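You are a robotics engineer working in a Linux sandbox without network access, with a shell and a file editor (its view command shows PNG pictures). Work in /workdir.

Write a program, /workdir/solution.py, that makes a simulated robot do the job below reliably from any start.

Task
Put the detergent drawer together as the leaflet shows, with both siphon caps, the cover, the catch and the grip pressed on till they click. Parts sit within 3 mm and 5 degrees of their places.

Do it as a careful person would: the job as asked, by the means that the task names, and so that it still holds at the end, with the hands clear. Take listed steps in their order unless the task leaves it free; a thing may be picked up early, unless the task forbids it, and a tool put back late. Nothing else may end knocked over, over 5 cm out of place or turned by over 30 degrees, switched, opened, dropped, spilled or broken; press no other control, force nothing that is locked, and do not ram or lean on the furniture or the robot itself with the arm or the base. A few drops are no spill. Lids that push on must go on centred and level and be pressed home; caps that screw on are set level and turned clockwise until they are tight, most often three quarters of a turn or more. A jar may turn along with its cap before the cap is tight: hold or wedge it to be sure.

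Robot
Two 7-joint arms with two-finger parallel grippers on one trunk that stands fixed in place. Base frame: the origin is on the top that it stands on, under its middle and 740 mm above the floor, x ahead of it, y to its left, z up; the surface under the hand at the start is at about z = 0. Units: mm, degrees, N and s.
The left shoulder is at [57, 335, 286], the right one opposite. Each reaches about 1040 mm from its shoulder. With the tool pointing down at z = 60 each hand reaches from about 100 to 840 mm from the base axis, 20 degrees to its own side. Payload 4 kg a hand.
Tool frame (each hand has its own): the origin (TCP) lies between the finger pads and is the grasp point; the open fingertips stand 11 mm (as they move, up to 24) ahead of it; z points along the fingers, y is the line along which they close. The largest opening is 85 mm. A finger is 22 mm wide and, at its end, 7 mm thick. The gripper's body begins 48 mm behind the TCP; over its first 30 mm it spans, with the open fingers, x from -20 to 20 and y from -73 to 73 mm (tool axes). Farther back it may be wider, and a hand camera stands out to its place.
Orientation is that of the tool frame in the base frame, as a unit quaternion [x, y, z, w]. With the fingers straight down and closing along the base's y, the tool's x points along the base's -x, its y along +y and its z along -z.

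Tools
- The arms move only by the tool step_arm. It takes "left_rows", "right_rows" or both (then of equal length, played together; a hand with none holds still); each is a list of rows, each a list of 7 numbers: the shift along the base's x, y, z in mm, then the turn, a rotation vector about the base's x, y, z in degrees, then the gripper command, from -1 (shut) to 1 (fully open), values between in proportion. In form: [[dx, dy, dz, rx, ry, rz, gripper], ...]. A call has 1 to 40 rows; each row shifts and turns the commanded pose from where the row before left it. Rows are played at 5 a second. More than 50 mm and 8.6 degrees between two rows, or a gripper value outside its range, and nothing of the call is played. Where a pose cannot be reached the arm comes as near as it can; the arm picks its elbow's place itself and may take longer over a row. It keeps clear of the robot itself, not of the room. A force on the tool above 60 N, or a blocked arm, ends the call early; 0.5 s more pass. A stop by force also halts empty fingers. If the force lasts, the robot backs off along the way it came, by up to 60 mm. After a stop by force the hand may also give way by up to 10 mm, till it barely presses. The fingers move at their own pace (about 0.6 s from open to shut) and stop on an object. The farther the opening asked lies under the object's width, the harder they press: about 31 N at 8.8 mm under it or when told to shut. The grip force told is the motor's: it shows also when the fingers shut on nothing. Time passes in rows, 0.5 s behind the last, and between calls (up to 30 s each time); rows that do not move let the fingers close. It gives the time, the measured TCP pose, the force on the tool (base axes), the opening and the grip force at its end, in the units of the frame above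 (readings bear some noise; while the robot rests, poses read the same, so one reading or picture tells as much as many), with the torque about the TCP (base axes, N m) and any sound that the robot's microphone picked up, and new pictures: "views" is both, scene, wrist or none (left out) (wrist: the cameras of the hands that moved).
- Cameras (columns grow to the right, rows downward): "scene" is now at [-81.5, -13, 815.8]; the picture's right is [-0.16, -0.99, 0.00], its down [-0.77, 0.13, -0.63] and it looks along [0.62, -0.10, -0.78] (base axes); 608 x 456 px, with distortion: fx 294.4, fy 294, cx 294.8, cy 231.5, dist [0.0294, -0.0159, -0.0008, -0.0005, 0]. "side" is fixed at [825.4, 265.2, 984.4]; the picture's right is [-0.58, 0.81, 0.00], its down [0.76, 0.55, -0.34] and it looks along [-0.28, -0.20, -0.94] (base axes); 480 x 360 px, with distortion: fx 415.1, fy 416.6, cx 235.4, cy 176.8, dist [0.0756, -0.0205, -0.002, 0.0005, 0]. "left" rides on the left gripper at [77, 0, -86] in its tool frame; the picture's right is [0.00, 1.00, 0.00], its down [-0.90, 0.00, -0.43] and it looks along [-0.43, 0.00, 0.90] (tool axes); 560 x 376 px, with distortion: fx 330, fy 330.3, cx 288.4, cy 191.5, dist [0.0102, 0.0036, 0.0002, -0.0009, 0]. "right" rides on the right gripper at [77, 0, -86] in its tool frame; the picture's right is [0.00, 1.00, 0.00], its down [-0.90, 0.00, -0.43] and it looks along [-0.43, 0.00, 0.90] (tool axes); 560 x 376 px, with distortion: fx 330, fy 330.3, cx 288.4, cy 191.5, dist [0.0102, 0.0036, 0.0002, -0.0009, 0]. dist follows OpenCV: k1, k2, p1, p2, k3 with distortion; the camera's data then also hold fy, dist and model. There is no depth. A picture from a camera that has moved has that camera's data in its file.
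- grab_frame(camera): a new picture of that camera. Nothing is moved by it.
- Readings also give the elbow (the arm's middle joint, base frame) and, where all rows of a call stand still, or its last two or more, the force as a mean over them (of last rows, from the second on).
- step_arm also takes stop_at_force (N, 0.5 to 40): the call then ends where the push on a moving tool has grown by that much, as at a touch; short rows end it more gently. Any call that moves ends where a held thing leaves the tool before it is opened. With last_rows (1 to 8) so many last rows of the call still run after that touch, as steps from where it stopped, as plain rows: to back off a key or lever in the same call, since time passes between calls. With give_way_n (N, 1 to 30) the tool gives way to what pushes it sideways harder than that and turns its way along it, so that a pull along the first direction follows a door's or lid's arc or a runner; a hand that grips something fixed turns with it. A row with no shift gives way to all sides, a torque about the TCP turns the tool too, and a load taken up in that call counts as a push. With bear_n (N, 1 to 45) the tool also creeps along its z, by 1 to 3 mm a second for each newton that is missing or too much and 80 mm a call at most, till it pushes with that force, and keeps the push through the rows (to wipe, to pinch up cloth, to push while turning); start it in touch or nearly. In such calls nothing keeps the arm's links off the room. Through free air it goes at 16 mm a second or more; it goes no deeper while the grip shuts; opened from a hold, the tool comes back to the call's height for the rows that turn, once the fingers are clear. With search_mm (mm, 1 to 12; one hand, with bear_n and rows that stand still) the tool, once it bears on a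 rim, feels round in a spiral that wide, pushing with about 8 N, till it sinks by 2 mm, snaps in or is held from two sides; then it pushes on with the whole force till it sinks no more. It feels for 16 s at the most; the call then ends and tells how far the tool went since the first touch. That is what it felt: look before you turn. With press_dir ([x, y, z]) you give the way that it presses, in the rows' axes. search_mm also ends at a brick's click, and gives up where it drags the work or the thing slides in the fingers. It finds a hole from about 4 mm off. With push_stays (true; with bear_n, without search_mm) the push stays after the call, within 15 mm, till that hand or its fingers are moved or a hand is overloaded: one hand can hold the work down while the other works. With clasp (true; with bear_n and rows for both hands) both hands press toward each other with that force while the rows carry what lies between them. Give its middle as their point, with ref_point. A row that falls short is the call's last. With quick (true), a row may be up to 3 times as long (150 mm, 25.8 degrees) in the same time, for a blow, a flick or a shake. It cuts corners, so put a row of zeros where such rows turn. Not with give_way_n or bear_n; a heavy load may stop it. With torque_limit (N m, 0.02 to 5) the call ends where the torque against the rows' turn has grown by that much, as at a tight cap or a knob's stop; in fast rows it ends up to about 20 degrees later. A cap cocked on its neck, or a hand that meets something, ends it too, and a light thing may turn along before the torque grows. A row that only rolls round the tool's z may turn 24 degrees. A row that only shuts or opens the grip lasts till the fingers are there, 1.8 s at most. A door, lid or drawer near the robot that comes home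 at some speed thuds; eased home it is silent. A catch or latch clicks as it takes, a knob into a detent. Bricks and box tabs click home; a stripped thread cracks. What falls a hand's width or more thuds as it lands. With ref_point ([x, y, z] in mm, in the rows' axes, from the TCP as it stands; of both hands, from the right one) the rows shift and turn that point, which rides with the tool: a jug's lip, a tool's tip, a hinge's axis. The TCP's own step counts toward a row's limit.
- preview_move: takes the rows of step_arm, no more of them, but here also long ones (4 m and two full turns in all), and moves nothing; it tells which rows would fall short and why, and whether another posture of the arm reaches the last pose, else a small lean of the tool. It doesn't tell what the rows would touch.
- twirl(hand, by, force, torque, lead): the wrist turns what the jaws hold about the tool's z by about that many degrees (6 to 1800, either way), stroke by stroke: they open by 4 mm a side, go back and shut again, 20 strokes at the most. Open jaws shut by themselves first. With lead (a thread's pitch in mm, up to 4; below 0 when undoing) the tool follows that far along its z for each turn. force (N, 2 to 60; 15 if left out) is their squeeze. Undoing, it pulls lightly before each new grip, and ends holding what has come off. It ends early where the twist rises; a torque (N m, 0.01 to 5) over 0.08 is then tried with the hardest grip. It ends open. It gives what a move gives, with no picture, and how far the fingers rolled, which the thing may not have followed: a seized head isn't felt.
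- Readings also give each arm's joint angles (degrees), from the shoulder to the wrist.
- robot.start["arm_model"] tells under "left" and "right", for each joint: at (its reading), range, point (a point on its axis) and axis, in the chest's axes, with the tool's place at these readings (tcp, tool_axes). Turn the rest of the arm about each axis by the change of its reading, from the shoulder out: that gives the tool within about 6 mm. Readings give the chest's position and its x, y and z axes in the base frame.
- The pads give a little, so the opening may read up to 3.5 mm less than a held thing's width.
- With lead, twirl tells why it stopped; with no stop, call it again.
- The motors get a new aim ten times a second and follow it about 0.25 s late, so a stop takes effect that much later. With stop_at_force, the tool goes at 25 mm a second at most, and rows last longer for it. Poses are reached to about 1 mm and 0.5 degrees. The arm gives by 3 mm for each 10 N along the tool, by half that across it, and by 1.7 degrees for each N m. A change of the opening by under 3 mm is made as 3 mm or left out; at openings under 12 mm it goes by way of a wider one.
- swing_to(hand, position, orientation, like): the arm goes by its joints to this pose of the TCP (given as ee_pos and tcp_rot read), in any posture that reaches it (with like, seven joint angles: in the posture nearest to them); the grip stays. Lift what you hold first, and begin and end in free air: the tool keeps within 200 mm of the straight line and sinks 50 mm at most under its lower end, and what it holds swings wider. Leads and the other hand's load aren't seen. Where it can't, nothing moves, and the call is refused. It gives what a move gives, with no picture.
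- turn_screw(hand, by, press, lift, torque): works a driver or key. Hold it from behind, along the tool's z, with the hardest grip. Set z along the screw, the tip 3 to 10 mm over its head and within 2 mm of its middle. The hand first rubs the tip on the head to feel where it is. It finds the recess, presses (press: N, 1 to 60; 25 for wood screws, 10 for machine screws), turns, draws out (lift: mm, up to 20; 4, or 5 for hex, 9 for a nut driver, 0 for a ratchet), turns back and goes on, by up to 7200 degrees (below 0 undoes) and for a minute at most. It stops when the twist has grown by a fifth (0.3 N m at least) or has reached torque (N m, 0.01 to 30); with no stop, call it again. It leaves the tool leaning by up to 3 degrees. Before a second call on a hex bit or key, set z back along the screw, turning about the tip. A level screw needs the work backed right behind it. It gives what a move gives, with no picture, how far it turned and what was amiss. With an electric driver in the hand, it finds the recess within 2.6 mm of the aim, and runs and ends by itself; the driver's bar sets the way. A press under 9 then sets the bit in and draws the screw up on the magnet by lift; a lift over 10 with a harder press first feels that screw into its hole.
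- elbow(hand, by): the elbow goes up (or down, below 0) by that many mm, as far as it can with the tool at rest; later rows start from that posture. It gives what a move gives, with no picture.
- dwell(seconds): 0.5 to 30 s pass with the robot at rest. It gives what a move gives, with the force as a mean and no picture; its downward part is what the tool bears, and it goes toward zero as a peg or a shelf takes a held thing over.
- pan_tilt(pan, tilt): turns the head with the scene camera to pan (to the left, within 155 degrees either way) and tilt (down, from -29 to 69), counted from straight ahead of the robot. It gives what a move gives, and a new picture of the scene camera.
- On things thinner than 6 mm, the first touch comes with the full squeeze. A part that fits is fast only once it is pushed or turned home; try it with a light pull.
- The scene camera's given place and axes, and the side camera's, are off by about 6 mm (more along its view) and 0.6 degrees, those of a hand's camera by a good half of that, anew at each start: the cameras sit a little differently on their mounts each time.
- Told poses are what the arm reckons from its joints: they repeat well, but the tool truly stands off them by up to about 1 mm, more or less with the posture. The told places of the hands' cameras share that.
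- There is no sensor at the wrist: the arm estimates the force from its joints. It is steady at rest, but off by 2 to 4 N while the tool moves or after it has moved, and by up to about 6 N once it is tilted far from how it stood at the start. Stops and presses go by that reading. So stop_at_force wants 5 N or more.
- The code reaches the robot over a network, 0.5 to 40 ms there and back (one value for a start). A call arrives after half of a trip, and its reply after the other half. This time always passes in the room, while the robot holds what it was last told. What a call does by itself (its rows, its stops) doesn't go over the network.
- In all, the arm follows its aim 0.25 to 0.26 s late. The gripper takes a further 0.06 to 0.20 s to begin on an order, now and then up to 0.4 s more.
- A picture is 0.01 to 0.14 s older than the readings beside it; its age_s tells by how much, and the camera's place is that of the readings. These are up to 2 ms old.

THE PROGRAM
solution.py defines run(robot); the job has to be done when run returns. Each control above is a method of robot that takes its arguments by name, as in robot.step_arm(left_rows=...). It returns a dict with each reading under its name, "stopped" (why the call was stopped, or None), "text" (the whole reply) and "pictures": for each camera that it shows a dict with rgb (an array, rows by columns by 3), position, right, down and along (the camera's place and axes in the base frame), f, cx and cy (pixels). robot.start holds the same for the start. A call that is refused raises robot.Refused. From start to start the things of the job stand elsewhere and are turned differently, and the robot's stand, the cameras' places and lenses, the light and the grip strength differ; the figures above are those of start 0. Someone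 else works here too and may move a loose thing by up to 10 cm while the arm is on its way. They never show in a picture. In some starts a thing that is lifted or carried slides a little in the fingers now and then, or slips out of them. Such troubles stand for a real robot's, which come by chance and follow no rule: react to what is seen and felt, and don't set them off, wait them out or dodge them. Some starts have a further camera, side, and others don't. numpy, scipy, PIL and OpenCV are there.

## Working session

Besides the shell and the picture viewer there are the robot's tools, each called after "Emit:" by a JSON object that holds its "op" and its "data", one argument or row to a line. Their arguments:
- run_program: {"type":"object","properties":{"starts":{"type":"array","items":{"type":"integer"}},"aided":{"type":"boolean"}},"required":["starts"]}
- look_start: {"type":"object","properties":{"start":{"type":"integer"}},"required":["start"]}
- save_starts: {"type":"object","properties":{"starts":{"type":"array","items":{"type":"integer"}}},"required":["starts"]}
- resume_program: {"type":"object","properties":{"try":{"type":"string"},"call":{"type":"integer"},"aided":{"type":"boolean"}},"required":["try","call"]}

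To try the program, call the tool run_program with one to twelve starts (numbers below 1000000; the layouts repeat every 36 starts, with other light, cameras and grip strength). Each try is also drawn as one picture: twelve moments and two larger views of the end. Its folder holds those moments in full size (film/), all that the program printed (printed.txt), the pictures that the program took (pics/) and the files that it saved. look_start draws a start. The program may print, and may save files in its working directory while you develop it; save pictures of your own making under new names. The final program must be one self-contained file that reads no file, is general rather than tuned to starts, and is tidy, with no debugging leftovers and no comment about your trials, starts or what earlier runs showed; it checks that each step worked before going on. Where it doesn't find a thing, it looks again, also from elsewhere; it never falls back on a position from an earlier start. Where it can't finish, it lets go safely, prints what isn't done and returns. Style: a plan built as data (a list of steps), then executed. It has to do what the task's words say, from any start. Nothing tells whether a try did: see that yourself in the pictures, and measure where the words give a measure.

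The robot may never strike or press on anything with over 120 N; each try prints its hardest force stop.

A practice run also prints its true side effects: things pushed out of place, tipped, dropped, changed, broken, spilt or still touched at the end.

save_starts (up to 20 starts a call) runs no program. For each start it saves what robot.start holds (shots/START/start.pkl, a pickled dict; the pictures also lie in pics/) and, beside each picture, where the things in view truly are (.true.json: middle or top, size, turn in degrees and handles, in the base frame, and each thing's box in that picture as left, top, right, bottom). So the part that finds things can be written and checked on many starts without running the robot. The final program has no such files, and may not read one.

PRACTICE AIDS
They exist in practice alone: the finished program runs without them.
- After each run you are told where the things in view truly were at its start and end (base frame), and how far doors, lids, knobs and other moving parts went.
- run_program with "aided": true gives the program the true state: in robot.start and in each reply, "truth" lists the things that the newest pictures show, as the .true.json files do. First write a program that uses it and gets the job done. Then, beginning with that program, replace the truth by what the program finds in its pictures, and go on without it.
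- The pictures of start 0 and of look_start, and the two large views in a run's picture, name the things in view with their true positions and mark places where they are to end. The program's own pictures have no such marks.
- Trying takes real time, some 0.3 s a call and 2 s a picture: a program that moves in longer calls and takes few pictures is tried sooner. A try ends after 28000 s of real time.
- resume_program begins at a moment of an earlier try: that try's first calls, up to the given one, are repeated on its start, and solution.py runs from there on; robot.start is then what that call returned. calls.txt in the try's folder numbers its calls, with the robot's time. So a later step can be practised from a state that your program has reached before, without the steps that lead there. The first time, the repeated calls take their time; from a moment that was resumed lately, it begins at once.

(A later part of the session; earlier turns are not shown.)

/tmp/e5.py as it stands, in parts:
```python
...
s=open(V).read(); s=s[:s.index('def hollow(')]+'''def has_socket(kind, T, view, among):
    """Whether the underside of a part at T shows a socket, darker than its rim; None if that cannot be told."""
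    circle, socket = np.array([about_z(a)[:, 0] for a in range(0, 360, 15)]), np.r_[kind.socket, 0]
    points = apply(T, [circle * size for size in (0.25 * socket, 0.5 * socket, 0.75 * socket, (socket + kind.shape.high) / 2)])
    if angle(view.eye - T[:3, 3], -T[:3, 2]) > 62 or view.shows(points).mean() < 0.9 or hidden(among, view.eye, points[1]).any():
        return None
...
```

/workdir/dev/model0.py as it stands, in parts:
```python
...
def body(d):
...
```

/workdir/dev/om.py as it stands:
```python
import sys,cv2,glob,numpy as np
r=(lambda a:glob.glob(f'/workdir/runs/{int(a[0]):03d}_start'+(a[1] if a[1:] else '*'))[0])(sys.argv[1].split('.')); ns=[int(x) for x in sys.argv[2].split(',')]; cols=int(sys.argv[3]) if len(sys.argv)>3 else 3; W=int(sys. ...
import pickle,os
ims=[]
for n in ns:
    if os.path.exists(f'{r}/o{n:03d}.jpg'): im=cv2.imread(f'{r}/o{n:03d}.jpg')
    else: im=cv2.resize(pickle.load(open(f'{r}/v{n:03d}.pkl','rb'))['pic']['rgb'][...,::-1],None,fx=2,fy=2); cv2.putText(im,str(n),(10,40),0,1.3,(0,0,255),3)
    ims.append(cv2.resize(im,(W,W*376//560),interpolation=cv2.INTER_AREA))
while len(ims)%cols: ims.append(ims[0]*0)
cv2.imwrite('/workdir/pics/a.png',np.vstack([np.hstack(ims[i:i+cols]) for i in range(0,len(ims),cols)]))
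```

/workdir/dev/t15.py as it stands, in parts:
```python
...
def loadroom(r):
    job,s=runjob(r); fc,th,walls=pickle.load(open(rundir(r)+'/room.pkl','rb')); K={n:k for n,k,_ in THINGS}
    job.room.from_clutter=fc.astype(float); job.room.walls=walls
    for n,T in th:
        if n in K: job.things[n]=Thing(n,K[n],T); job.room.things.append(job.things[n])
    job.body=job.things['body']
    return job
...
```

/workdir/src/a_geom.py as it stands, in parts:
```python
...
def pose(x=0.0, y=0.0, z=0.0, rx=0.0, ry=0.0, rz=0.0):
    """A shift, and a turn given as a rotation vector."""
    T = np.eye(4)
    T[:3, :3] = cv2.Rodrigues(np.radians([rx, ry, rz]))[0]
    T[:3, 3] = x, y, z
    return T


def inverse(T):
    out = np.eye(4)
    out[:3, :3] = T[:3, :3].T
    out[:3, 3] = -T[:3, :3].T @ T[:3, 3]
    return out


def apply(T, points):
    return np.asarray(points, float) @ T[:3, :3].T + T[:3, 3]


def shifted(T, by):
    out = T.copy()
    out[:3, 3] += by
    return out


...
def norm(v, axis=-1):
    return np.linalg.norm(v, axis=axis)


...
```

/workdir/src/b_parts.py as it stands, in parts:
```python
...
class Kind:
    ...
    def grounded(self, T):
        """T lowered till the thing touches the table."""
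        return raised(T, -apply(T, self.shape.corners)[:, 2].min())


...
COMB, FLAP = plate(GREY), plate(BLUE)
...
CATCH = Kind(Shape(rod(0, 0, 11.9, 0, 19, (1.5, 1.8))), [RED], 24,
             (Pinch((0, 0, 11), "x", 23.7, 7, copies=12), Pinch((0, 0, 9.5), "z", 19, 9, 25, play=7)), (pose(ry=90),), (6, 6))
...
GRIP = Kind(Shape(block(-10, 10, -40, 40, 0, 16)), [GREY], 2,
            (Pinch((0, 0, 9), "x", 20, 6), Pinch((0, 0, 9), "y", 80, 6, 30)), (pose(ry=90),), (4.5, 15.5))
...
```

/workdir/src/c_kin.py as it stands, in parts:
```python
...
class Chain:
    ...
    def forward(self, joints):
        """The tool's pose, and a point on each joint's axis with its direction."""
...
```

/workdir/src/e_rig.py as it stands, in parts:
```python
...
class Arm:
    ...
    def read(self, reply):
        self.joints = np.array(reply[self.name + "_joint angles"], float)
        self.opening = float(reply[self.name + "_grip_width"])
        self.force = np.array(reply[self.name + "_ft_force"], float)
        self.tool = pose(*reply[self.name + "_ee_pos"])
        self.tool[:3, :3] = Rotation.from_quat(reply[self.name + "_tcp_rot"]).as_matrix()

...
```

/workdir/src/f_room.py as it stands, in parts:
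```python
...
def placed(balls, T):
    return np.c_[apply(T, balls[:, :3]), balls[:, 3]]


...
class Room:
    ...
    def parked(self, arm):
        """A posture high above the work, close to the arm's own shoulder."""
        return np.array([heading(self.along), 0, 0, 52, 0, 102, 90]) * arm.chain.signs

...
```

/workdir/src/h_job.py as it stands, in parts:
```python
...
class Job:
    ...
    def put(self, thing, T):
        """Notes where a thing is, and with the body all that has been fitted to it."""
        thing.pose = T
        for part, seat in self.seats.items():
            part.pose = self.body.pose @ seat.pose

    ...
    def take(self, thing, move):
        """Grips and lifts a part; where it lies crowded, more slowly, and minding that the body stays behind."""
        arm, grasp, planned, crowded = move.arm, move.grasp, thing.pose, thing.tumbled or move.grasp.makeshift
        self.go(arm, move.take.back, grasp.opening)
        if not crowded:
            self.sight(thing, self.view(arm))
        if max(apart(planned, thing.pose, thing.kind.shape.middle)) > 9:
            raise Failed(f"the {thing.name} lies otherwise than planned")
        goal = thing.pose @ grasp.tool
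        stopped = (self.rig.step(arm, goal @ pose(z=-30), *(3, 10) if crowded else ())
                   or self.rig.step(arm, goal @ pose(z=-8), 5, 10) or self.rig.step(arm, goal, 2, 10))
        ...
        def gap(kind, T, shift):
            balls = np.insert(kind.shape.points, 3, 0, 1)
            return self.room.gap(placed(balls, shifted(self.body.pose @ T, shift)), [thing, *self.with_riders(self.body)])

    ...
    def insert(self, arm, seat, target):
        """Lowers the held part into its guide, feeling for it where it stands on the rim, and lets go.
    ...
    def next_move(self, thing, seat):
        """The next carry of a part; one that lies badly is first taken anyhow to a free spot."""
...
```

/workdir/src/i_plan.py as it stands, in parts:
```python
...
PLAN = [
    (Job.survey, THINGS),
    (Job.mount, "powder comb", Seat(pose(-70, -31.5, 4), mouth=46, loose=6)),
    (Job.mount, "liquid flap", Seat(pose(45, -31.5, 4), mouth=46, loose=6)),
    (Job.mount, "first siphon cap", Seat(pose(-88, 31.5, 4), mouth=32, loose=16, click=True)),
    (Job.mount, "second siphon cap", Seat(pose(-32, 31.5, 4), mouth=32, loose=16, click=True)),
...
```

View /workdir/runs/031_start77/film.png

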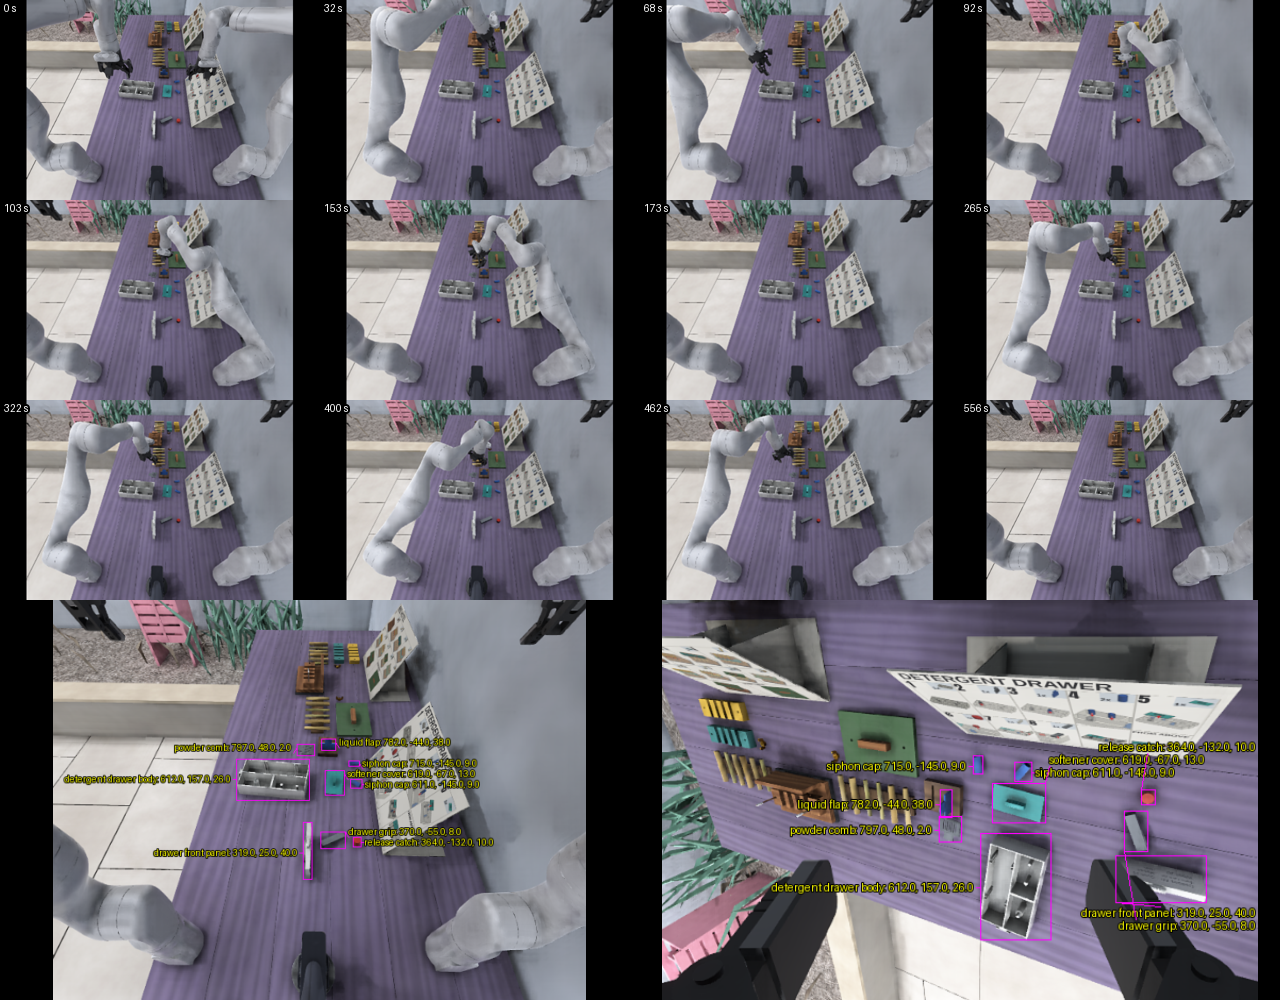

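```bash
cd /workdir && cat dev/t15.py | head -30; cat dev/t40.py | head -40; ls runs/031_start77/*.pkl | grep tumbled; python dev/om.py 31.77 12,15 2 900
```

```text
exec(open('/workdir/dev/lib.py').read())
def loadroom(r):
    job,s=runjob(r); fc,th,walls=pickle.load(open(rundir(r)+'/room.pkl','rb')); K={n:k for n,k,_ in THINGS}
    job.room.from_clutter=fc.astype(float); job.room.walls=walls
    for n,T in th:
        if n in K: job.things[n]=Thing(n,K[n],T); job.room.things.append(job.things[n])
    job.body=job.things['body']
    return job
if __name__=='__main__':
  for r in sys.argv[1:]:
    job=loadroom(r)
    for arm in job.rig.arms: arm.joints=job.room.parked(arm); arm.tool=arm.chain.forward(arm.joints)[0]
    for _,name,seat in PLAN[1:-1]:
        thing=job.things[name]
        while thing not in job.seats:
            t=time.time()
            move=Planner(job.room,thing,grasps(thing.kind),job.body,seat,job.arm,[]).next_move(); arm=move.arm; t1=time.time()-t
            if arm is not job.arm:
                w=job.way(job.arm,job.room.parked(job.arm)); assert w; job.arm.joints=job.room.parked(job.arm); job.arm=arm
            arm.opening=arm.asked=move.grasp.opening
            w0=job.way(arm,move.take.back)
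            arm.joints=move.take.up; arm.opening=move.grasp.width; arm.asked=0; tk=inverse(move.grasp.tool); arm.hold=Hold(thing,move.grasp.width,0,tk,tk,tk)
            w=job.way(arm,move.leave.up)
            P=np.array([arm.chain.forward(q)[0][:3,3] for q in [arm.joints]+(w or [])])
            print(name,arm.name,move.seated,'legs',w0 and len(w0),w and len(w),'zmax',P[:,2].max().round(),'ends',P[0].round(),P[-1].round(),'len',norm(np.diff(P,axis=0)).sum().round(),'dq',abs(move.leave.up-arm.joints).max().round(),round(t1,1),round(time.time()-t-t1,1))
            arm.hold=None; arm.joints=move.leave.back; thing.pose=move.target; arm.opening=arm.asked=move.grasp.width+8
            if move.seated: job.seats[thing]=seat
exec(open('/workdir/dev/t15.py').read().split("if __name__")[0])
import os
job=loadroom('27.43')
V=[runview('27.43',n) for n in range(22,28)]
job.things['powder comb'].pose=job.body.pose@PLAN[1][2].pose
for n,t in job.things.items():
    if n not in('leaflet','stand'): print(n,t.middle.round(),job.room.likeliest_place(t,V))
for r in ('27.41','27.45','27.52','26.39','26.60'):
    job=loadroom(r); V=[runview(r,n) for n in range(2,8)]
    print(r,[(n,round(norm((t.middle-job.room.likeliest_place(t,V))[:2]))) for n,t in job.things.items() if n not in('leaflet','stand','body')])
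runs/031_start77/tumbled017.pkl
runs/031_start77/tumbled021.pkl
runs/031_start77/tumbled025.pkl
runs/031_start77/tumbled029.pkl
runs/031_start77/tumbled033.pkl
runs/031_start77/tumbled037.pkl
runs/031_start77/tumbled041.pkl
```

View /workdir/pics/a.png

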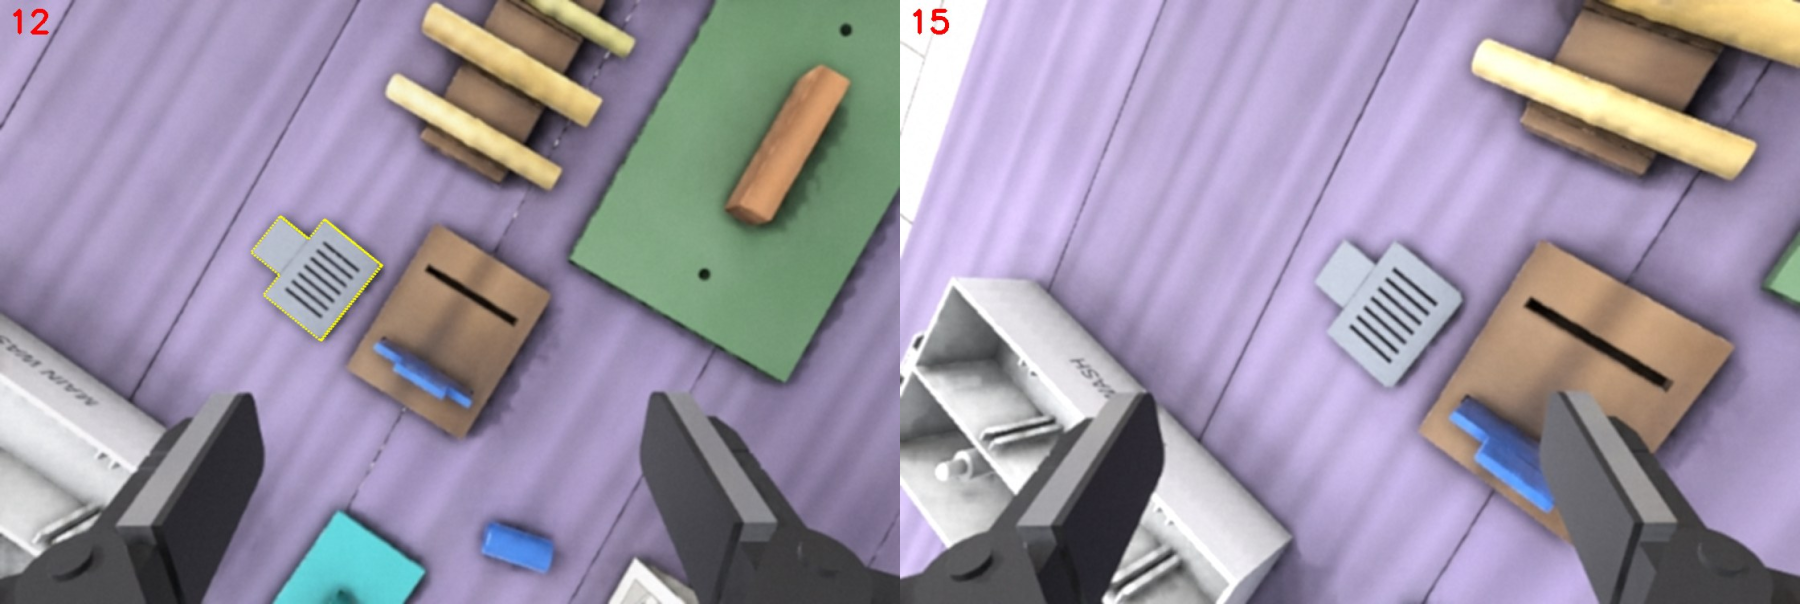

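```bash
cd /workdir && cat src/e_rig.py && cat > dev/t55.py <<'E'
exec(open('/workdir/dev/t15.py').read().split("if __name__")[0])
import multiprocessing
def note(*a): pass
RUNS=[f'31.{s}' for s in range(72,84)]+[f'28.{s}' for s in (53,54,56,57,58,59,61,63,64,65,66)]
def one(a):
    k,name=a; rng=np.random.default_rng(k*7+len(name)); r=RUNS[k%len(RUNS)]; job=loadroom(r)
    for arm in job.rig.arms: arm.joints=job.room.parked(arm); arm.tool=arm.chain.forward(arm.joints)[0]
    for _,n,seat in PLAN[1:-1]:
        if n==name: break
        job.seats[job.things[n]]=seat
    job.put(job.body,job.body.pose); th=job.things[name]; kind=th.kind; p0=th.middle*(1,1,0)
    while True:
        rests=kind.rests[kind in (COMB,FLAP):]+[kind.grounded(pose(rx=180))]*(kind in (CATCH,GRIP))
        i=rng.integers(len(rests)); T=pose(rz=rng.uniform(0,360))@rests[i]
        c=p0+(job.body.middle-p0)*(1,1,0)*rng.uniform(0,0.6)*rng.integers(2)+rng.normal(0,50,3)*(1,1,0)
        T=shifted(T,c-apply(T,kind.shape.middle)*(1,1,0))
        if job.room.gap(placed(np.insert(kind.shape.points,3,0,1),T),[th])>0 and norm(apply(inverse(job.body.pose),c)[:2]/(125,68),) >0 and (abs(apply(inverse(job.body.pose),c)[:2])>(125,68)).any(): break
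    th.pose=T; th.socket_seen=True; t=time.time()
    try: m=job.next_move(th,seat); res='makeshift' if m.grasp.makeshift else 'regular'
    except Failed: res='NONE'
    return name,r,int(i),c.round().tolist(),round(float(job.room.gap(placed(np.insert(kind.shape.points,3,0,1),T),[th]))),res,round(time.time()-t),T
if __name__=='__main__':
    jobs=[(k,n) for n in sys.argv[2].split(',') for k in range(int(sys.argv[1]))]
    with multiprocessing.Pool(2) as p: rows=p.map(one,jobs,1)
    pickle.dump(rows,open('/workdir/dev/graspable_%s.pkl'%sys.argv[2].split(',')[0].split()[-1],'wb'))
    import collections; print(collections.Counter((x[0],x[5]) for x in rows))
    for x in rows:
        if x[5]=='NONE': print(x[:-1])
E
export OMP_NUM_THREADS=1; timeout 570 python dev/t55.py 40 "powder comb"
```

```text
# ---------------------------------------------------------------- the robot

@dataclass
class Hold:
    """A part in the fingers, with its pose in the tool's frame as taken, after its last slide, and as last seen.

    It slides the way that it is pulled; down is that way's angle about the tool's y when it was taken.
    """
    thing: Thing
    width: float
    down: float
    taken: np.ndarray
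    settled: np.ndarray
    seen: np.ndarray
    image: np.ndarray = None
    poor: bool = False


class Arm:
    """One arm: its readings, its camera's calibration, and what it holds."""

    def __init__(self, name, start):
        chest = pose(*start["chest position"])
        chest[:3, :3] = np.array(start["chest axes"]).T
        self.name, self.chain = name, Chain(start["arm_model"][name], chest)
        self.asked, self.hold = 85.0, None
        self.read(start)
        self.camera, self.table = calibrate(start["pictures"][name], self.opening), None

    def read(self, reply):
        self.joints = np.array(reply[self.name + "_joint angles"], float)
        self.opening = float(reply[self.name + "_grip_width"])
        self.force = np.array(reply[self.name + "_ft_force"], float)
        self.tool = pose(*reply[self.name + "_ee_pos"])
        self.tool[:3, :3] = Rotation.from_quat(reply[self.name + "_tcp_rot"]).as_matrix()

    def links(self, joints):
        """The tool's pose, and balls that fill the upper arm (the first five), the forearm and the wrist."""
        tool, points, _ = self.chain.forward(joints)
        shoulder, elbow, wrist = points[1::2]
        centres = np.vstack([np.linspace(shoulder, elbow, 6)[1:], np.linspace(elbow, wrist, 6)[1:],
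                             np.linspace(wrist, apply(tool, (0, 0, -200)), 3)[1:]])
        return tool, np.c_[centres, np.full(len(centres), 52.0)]


class Rig:
    """The robot's calls.  Each move notices when a held part is gone."""

    def __init__(self, robot):
        self.robot = robot
        self.arms = [Arm(name, robot.start) for name in ("left", "right")]
        self.clicks = 0

    def listen(self, reply):
        self.clicks += any(sound in str(reply.get("heard")) for sound in ("snap", "click"))
        return reply

    def call(self, tool, **arguments):
        reply = self.listen(getattr(self.robot, tool)(**arguments))
        trace(tool, reply)  #DBG
        for arm in self.arms:
            arm.read(reply)
        for arm in self.arms:
            if arm.hold:
                thing = arm.hold.thing
                thing.pose = arm.tool @ arm.hold.seen
                if arm.opening < min(0.5 * arm.hold.width, 3) or "left the" in str(reply["stopped"]):
                    arm.hold, thing.astray = None, True
                    raise Failed(f"the {thing.name} has left the fingers")
        return reply

    def step(self, arm, goal, pace=20.0, touch=None):
        """Moves the tool straight to goal by pace mm a row, or till it meets a push of touch N; tells whether it was stopped."""
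        shift, turn = goal[:3, 3] - arm.tool[:3, 3], turn_between(arm.tool, goal)
        count = int(np.clip(np.ceil(max(norm(shift) / pace, norm(turn) / 5)), 1, 40))
        rows = [[*(shift / count).tolist(), *(turn / count).tolist(), float(arm.asked / 42.5 - 1)]] * count
        return bool(self.call("step_arm", **{arm.name + "_rows": rows}, **({"stop_at_force": touch} if touch else {}))["stopped"])

    def bear(self, arm, force, **options):
        """Pushes straight down with so many newtons."""
        rows = [[0, 0, 0, 0, 0, 0, arm.asked / 42.5 - 1]] * 8
        return self.call("step_arm", **{arm.name + "_rows": rows}, bear_n=force, press_dir=[0, 0, -1], **options)

    def swing(self, arm, joints, start=None):
        """Moves the joints to a posture, in shorter swings where a long one is refused."""
        start, goal = arm.joints if start is None else start, arm.chain.forward(joints)[0]
        try:
            self.call("swing_to", hand=arm.name, position=goal[:3, 3].tolist(), like=joints.tolist(),
                      orientation=Rotation.from_matrix(goal[:3, :3]).as_quat().tolist())
        except self.robot.Refused:
            note("refused", start, joints)  #DBG
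            if abs(joints - start).max() < 10:
                self.step(arm, goal, 5, 15)
            else:
                self.swing(arm, (start + joints) / 2, start)
                self.swing(arm, joints, (start + joints) / 2)
        if norm(arm.tool[:3, 3] - goal[:3, 3]) > 8 or norm(turn_between(arm.tool, goal)) > 4:
            raise Failed(f"the {arm.name} arm did not get there")

    def set_fingers(self, arm, opening):
        if opening != arm.asked:
            arm.asked = opening
            self.step(arm, arm.tool)

    def picture(self, arm):
        """A picture from the hand's camera, which also tells the tool's turn more finely than the readings do."""
        self.call("dwell", seconds=0.5)
        picture = self.listen(self.robot.grab_frame(camera=arm.name))["pictures"][arm.name]
        arm.tool[:3, :3] = (camera_pose(picture) @ inverse(NOMINAL_CAMERA))[:3, :3]
        return picture
Counter({('powder comb', 'regular'): 30, ('powder comb', 'makeshift'): 5, ('powder comb', 'NONE'): 5})
('powder comb', '31.76', 0, [779.0, 67.0, 0.0], 9, 'NONE', 22)
('powder comb', '31.77', 0, [834.0, 48.0, 0.0], 19, 'NONE', 22)
('powder comb', '31.83', 0, [779.0, 5.0, 0.0], 0, 'NONE', 16)
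('powder comb', '28.57', 0, [787.0, -98.0, 0.0], 2, 'NONE', 19)
('powder comb', '28.56', 0, [833.0, -84.0, 0.0], 18, 'NONE', 22)
```

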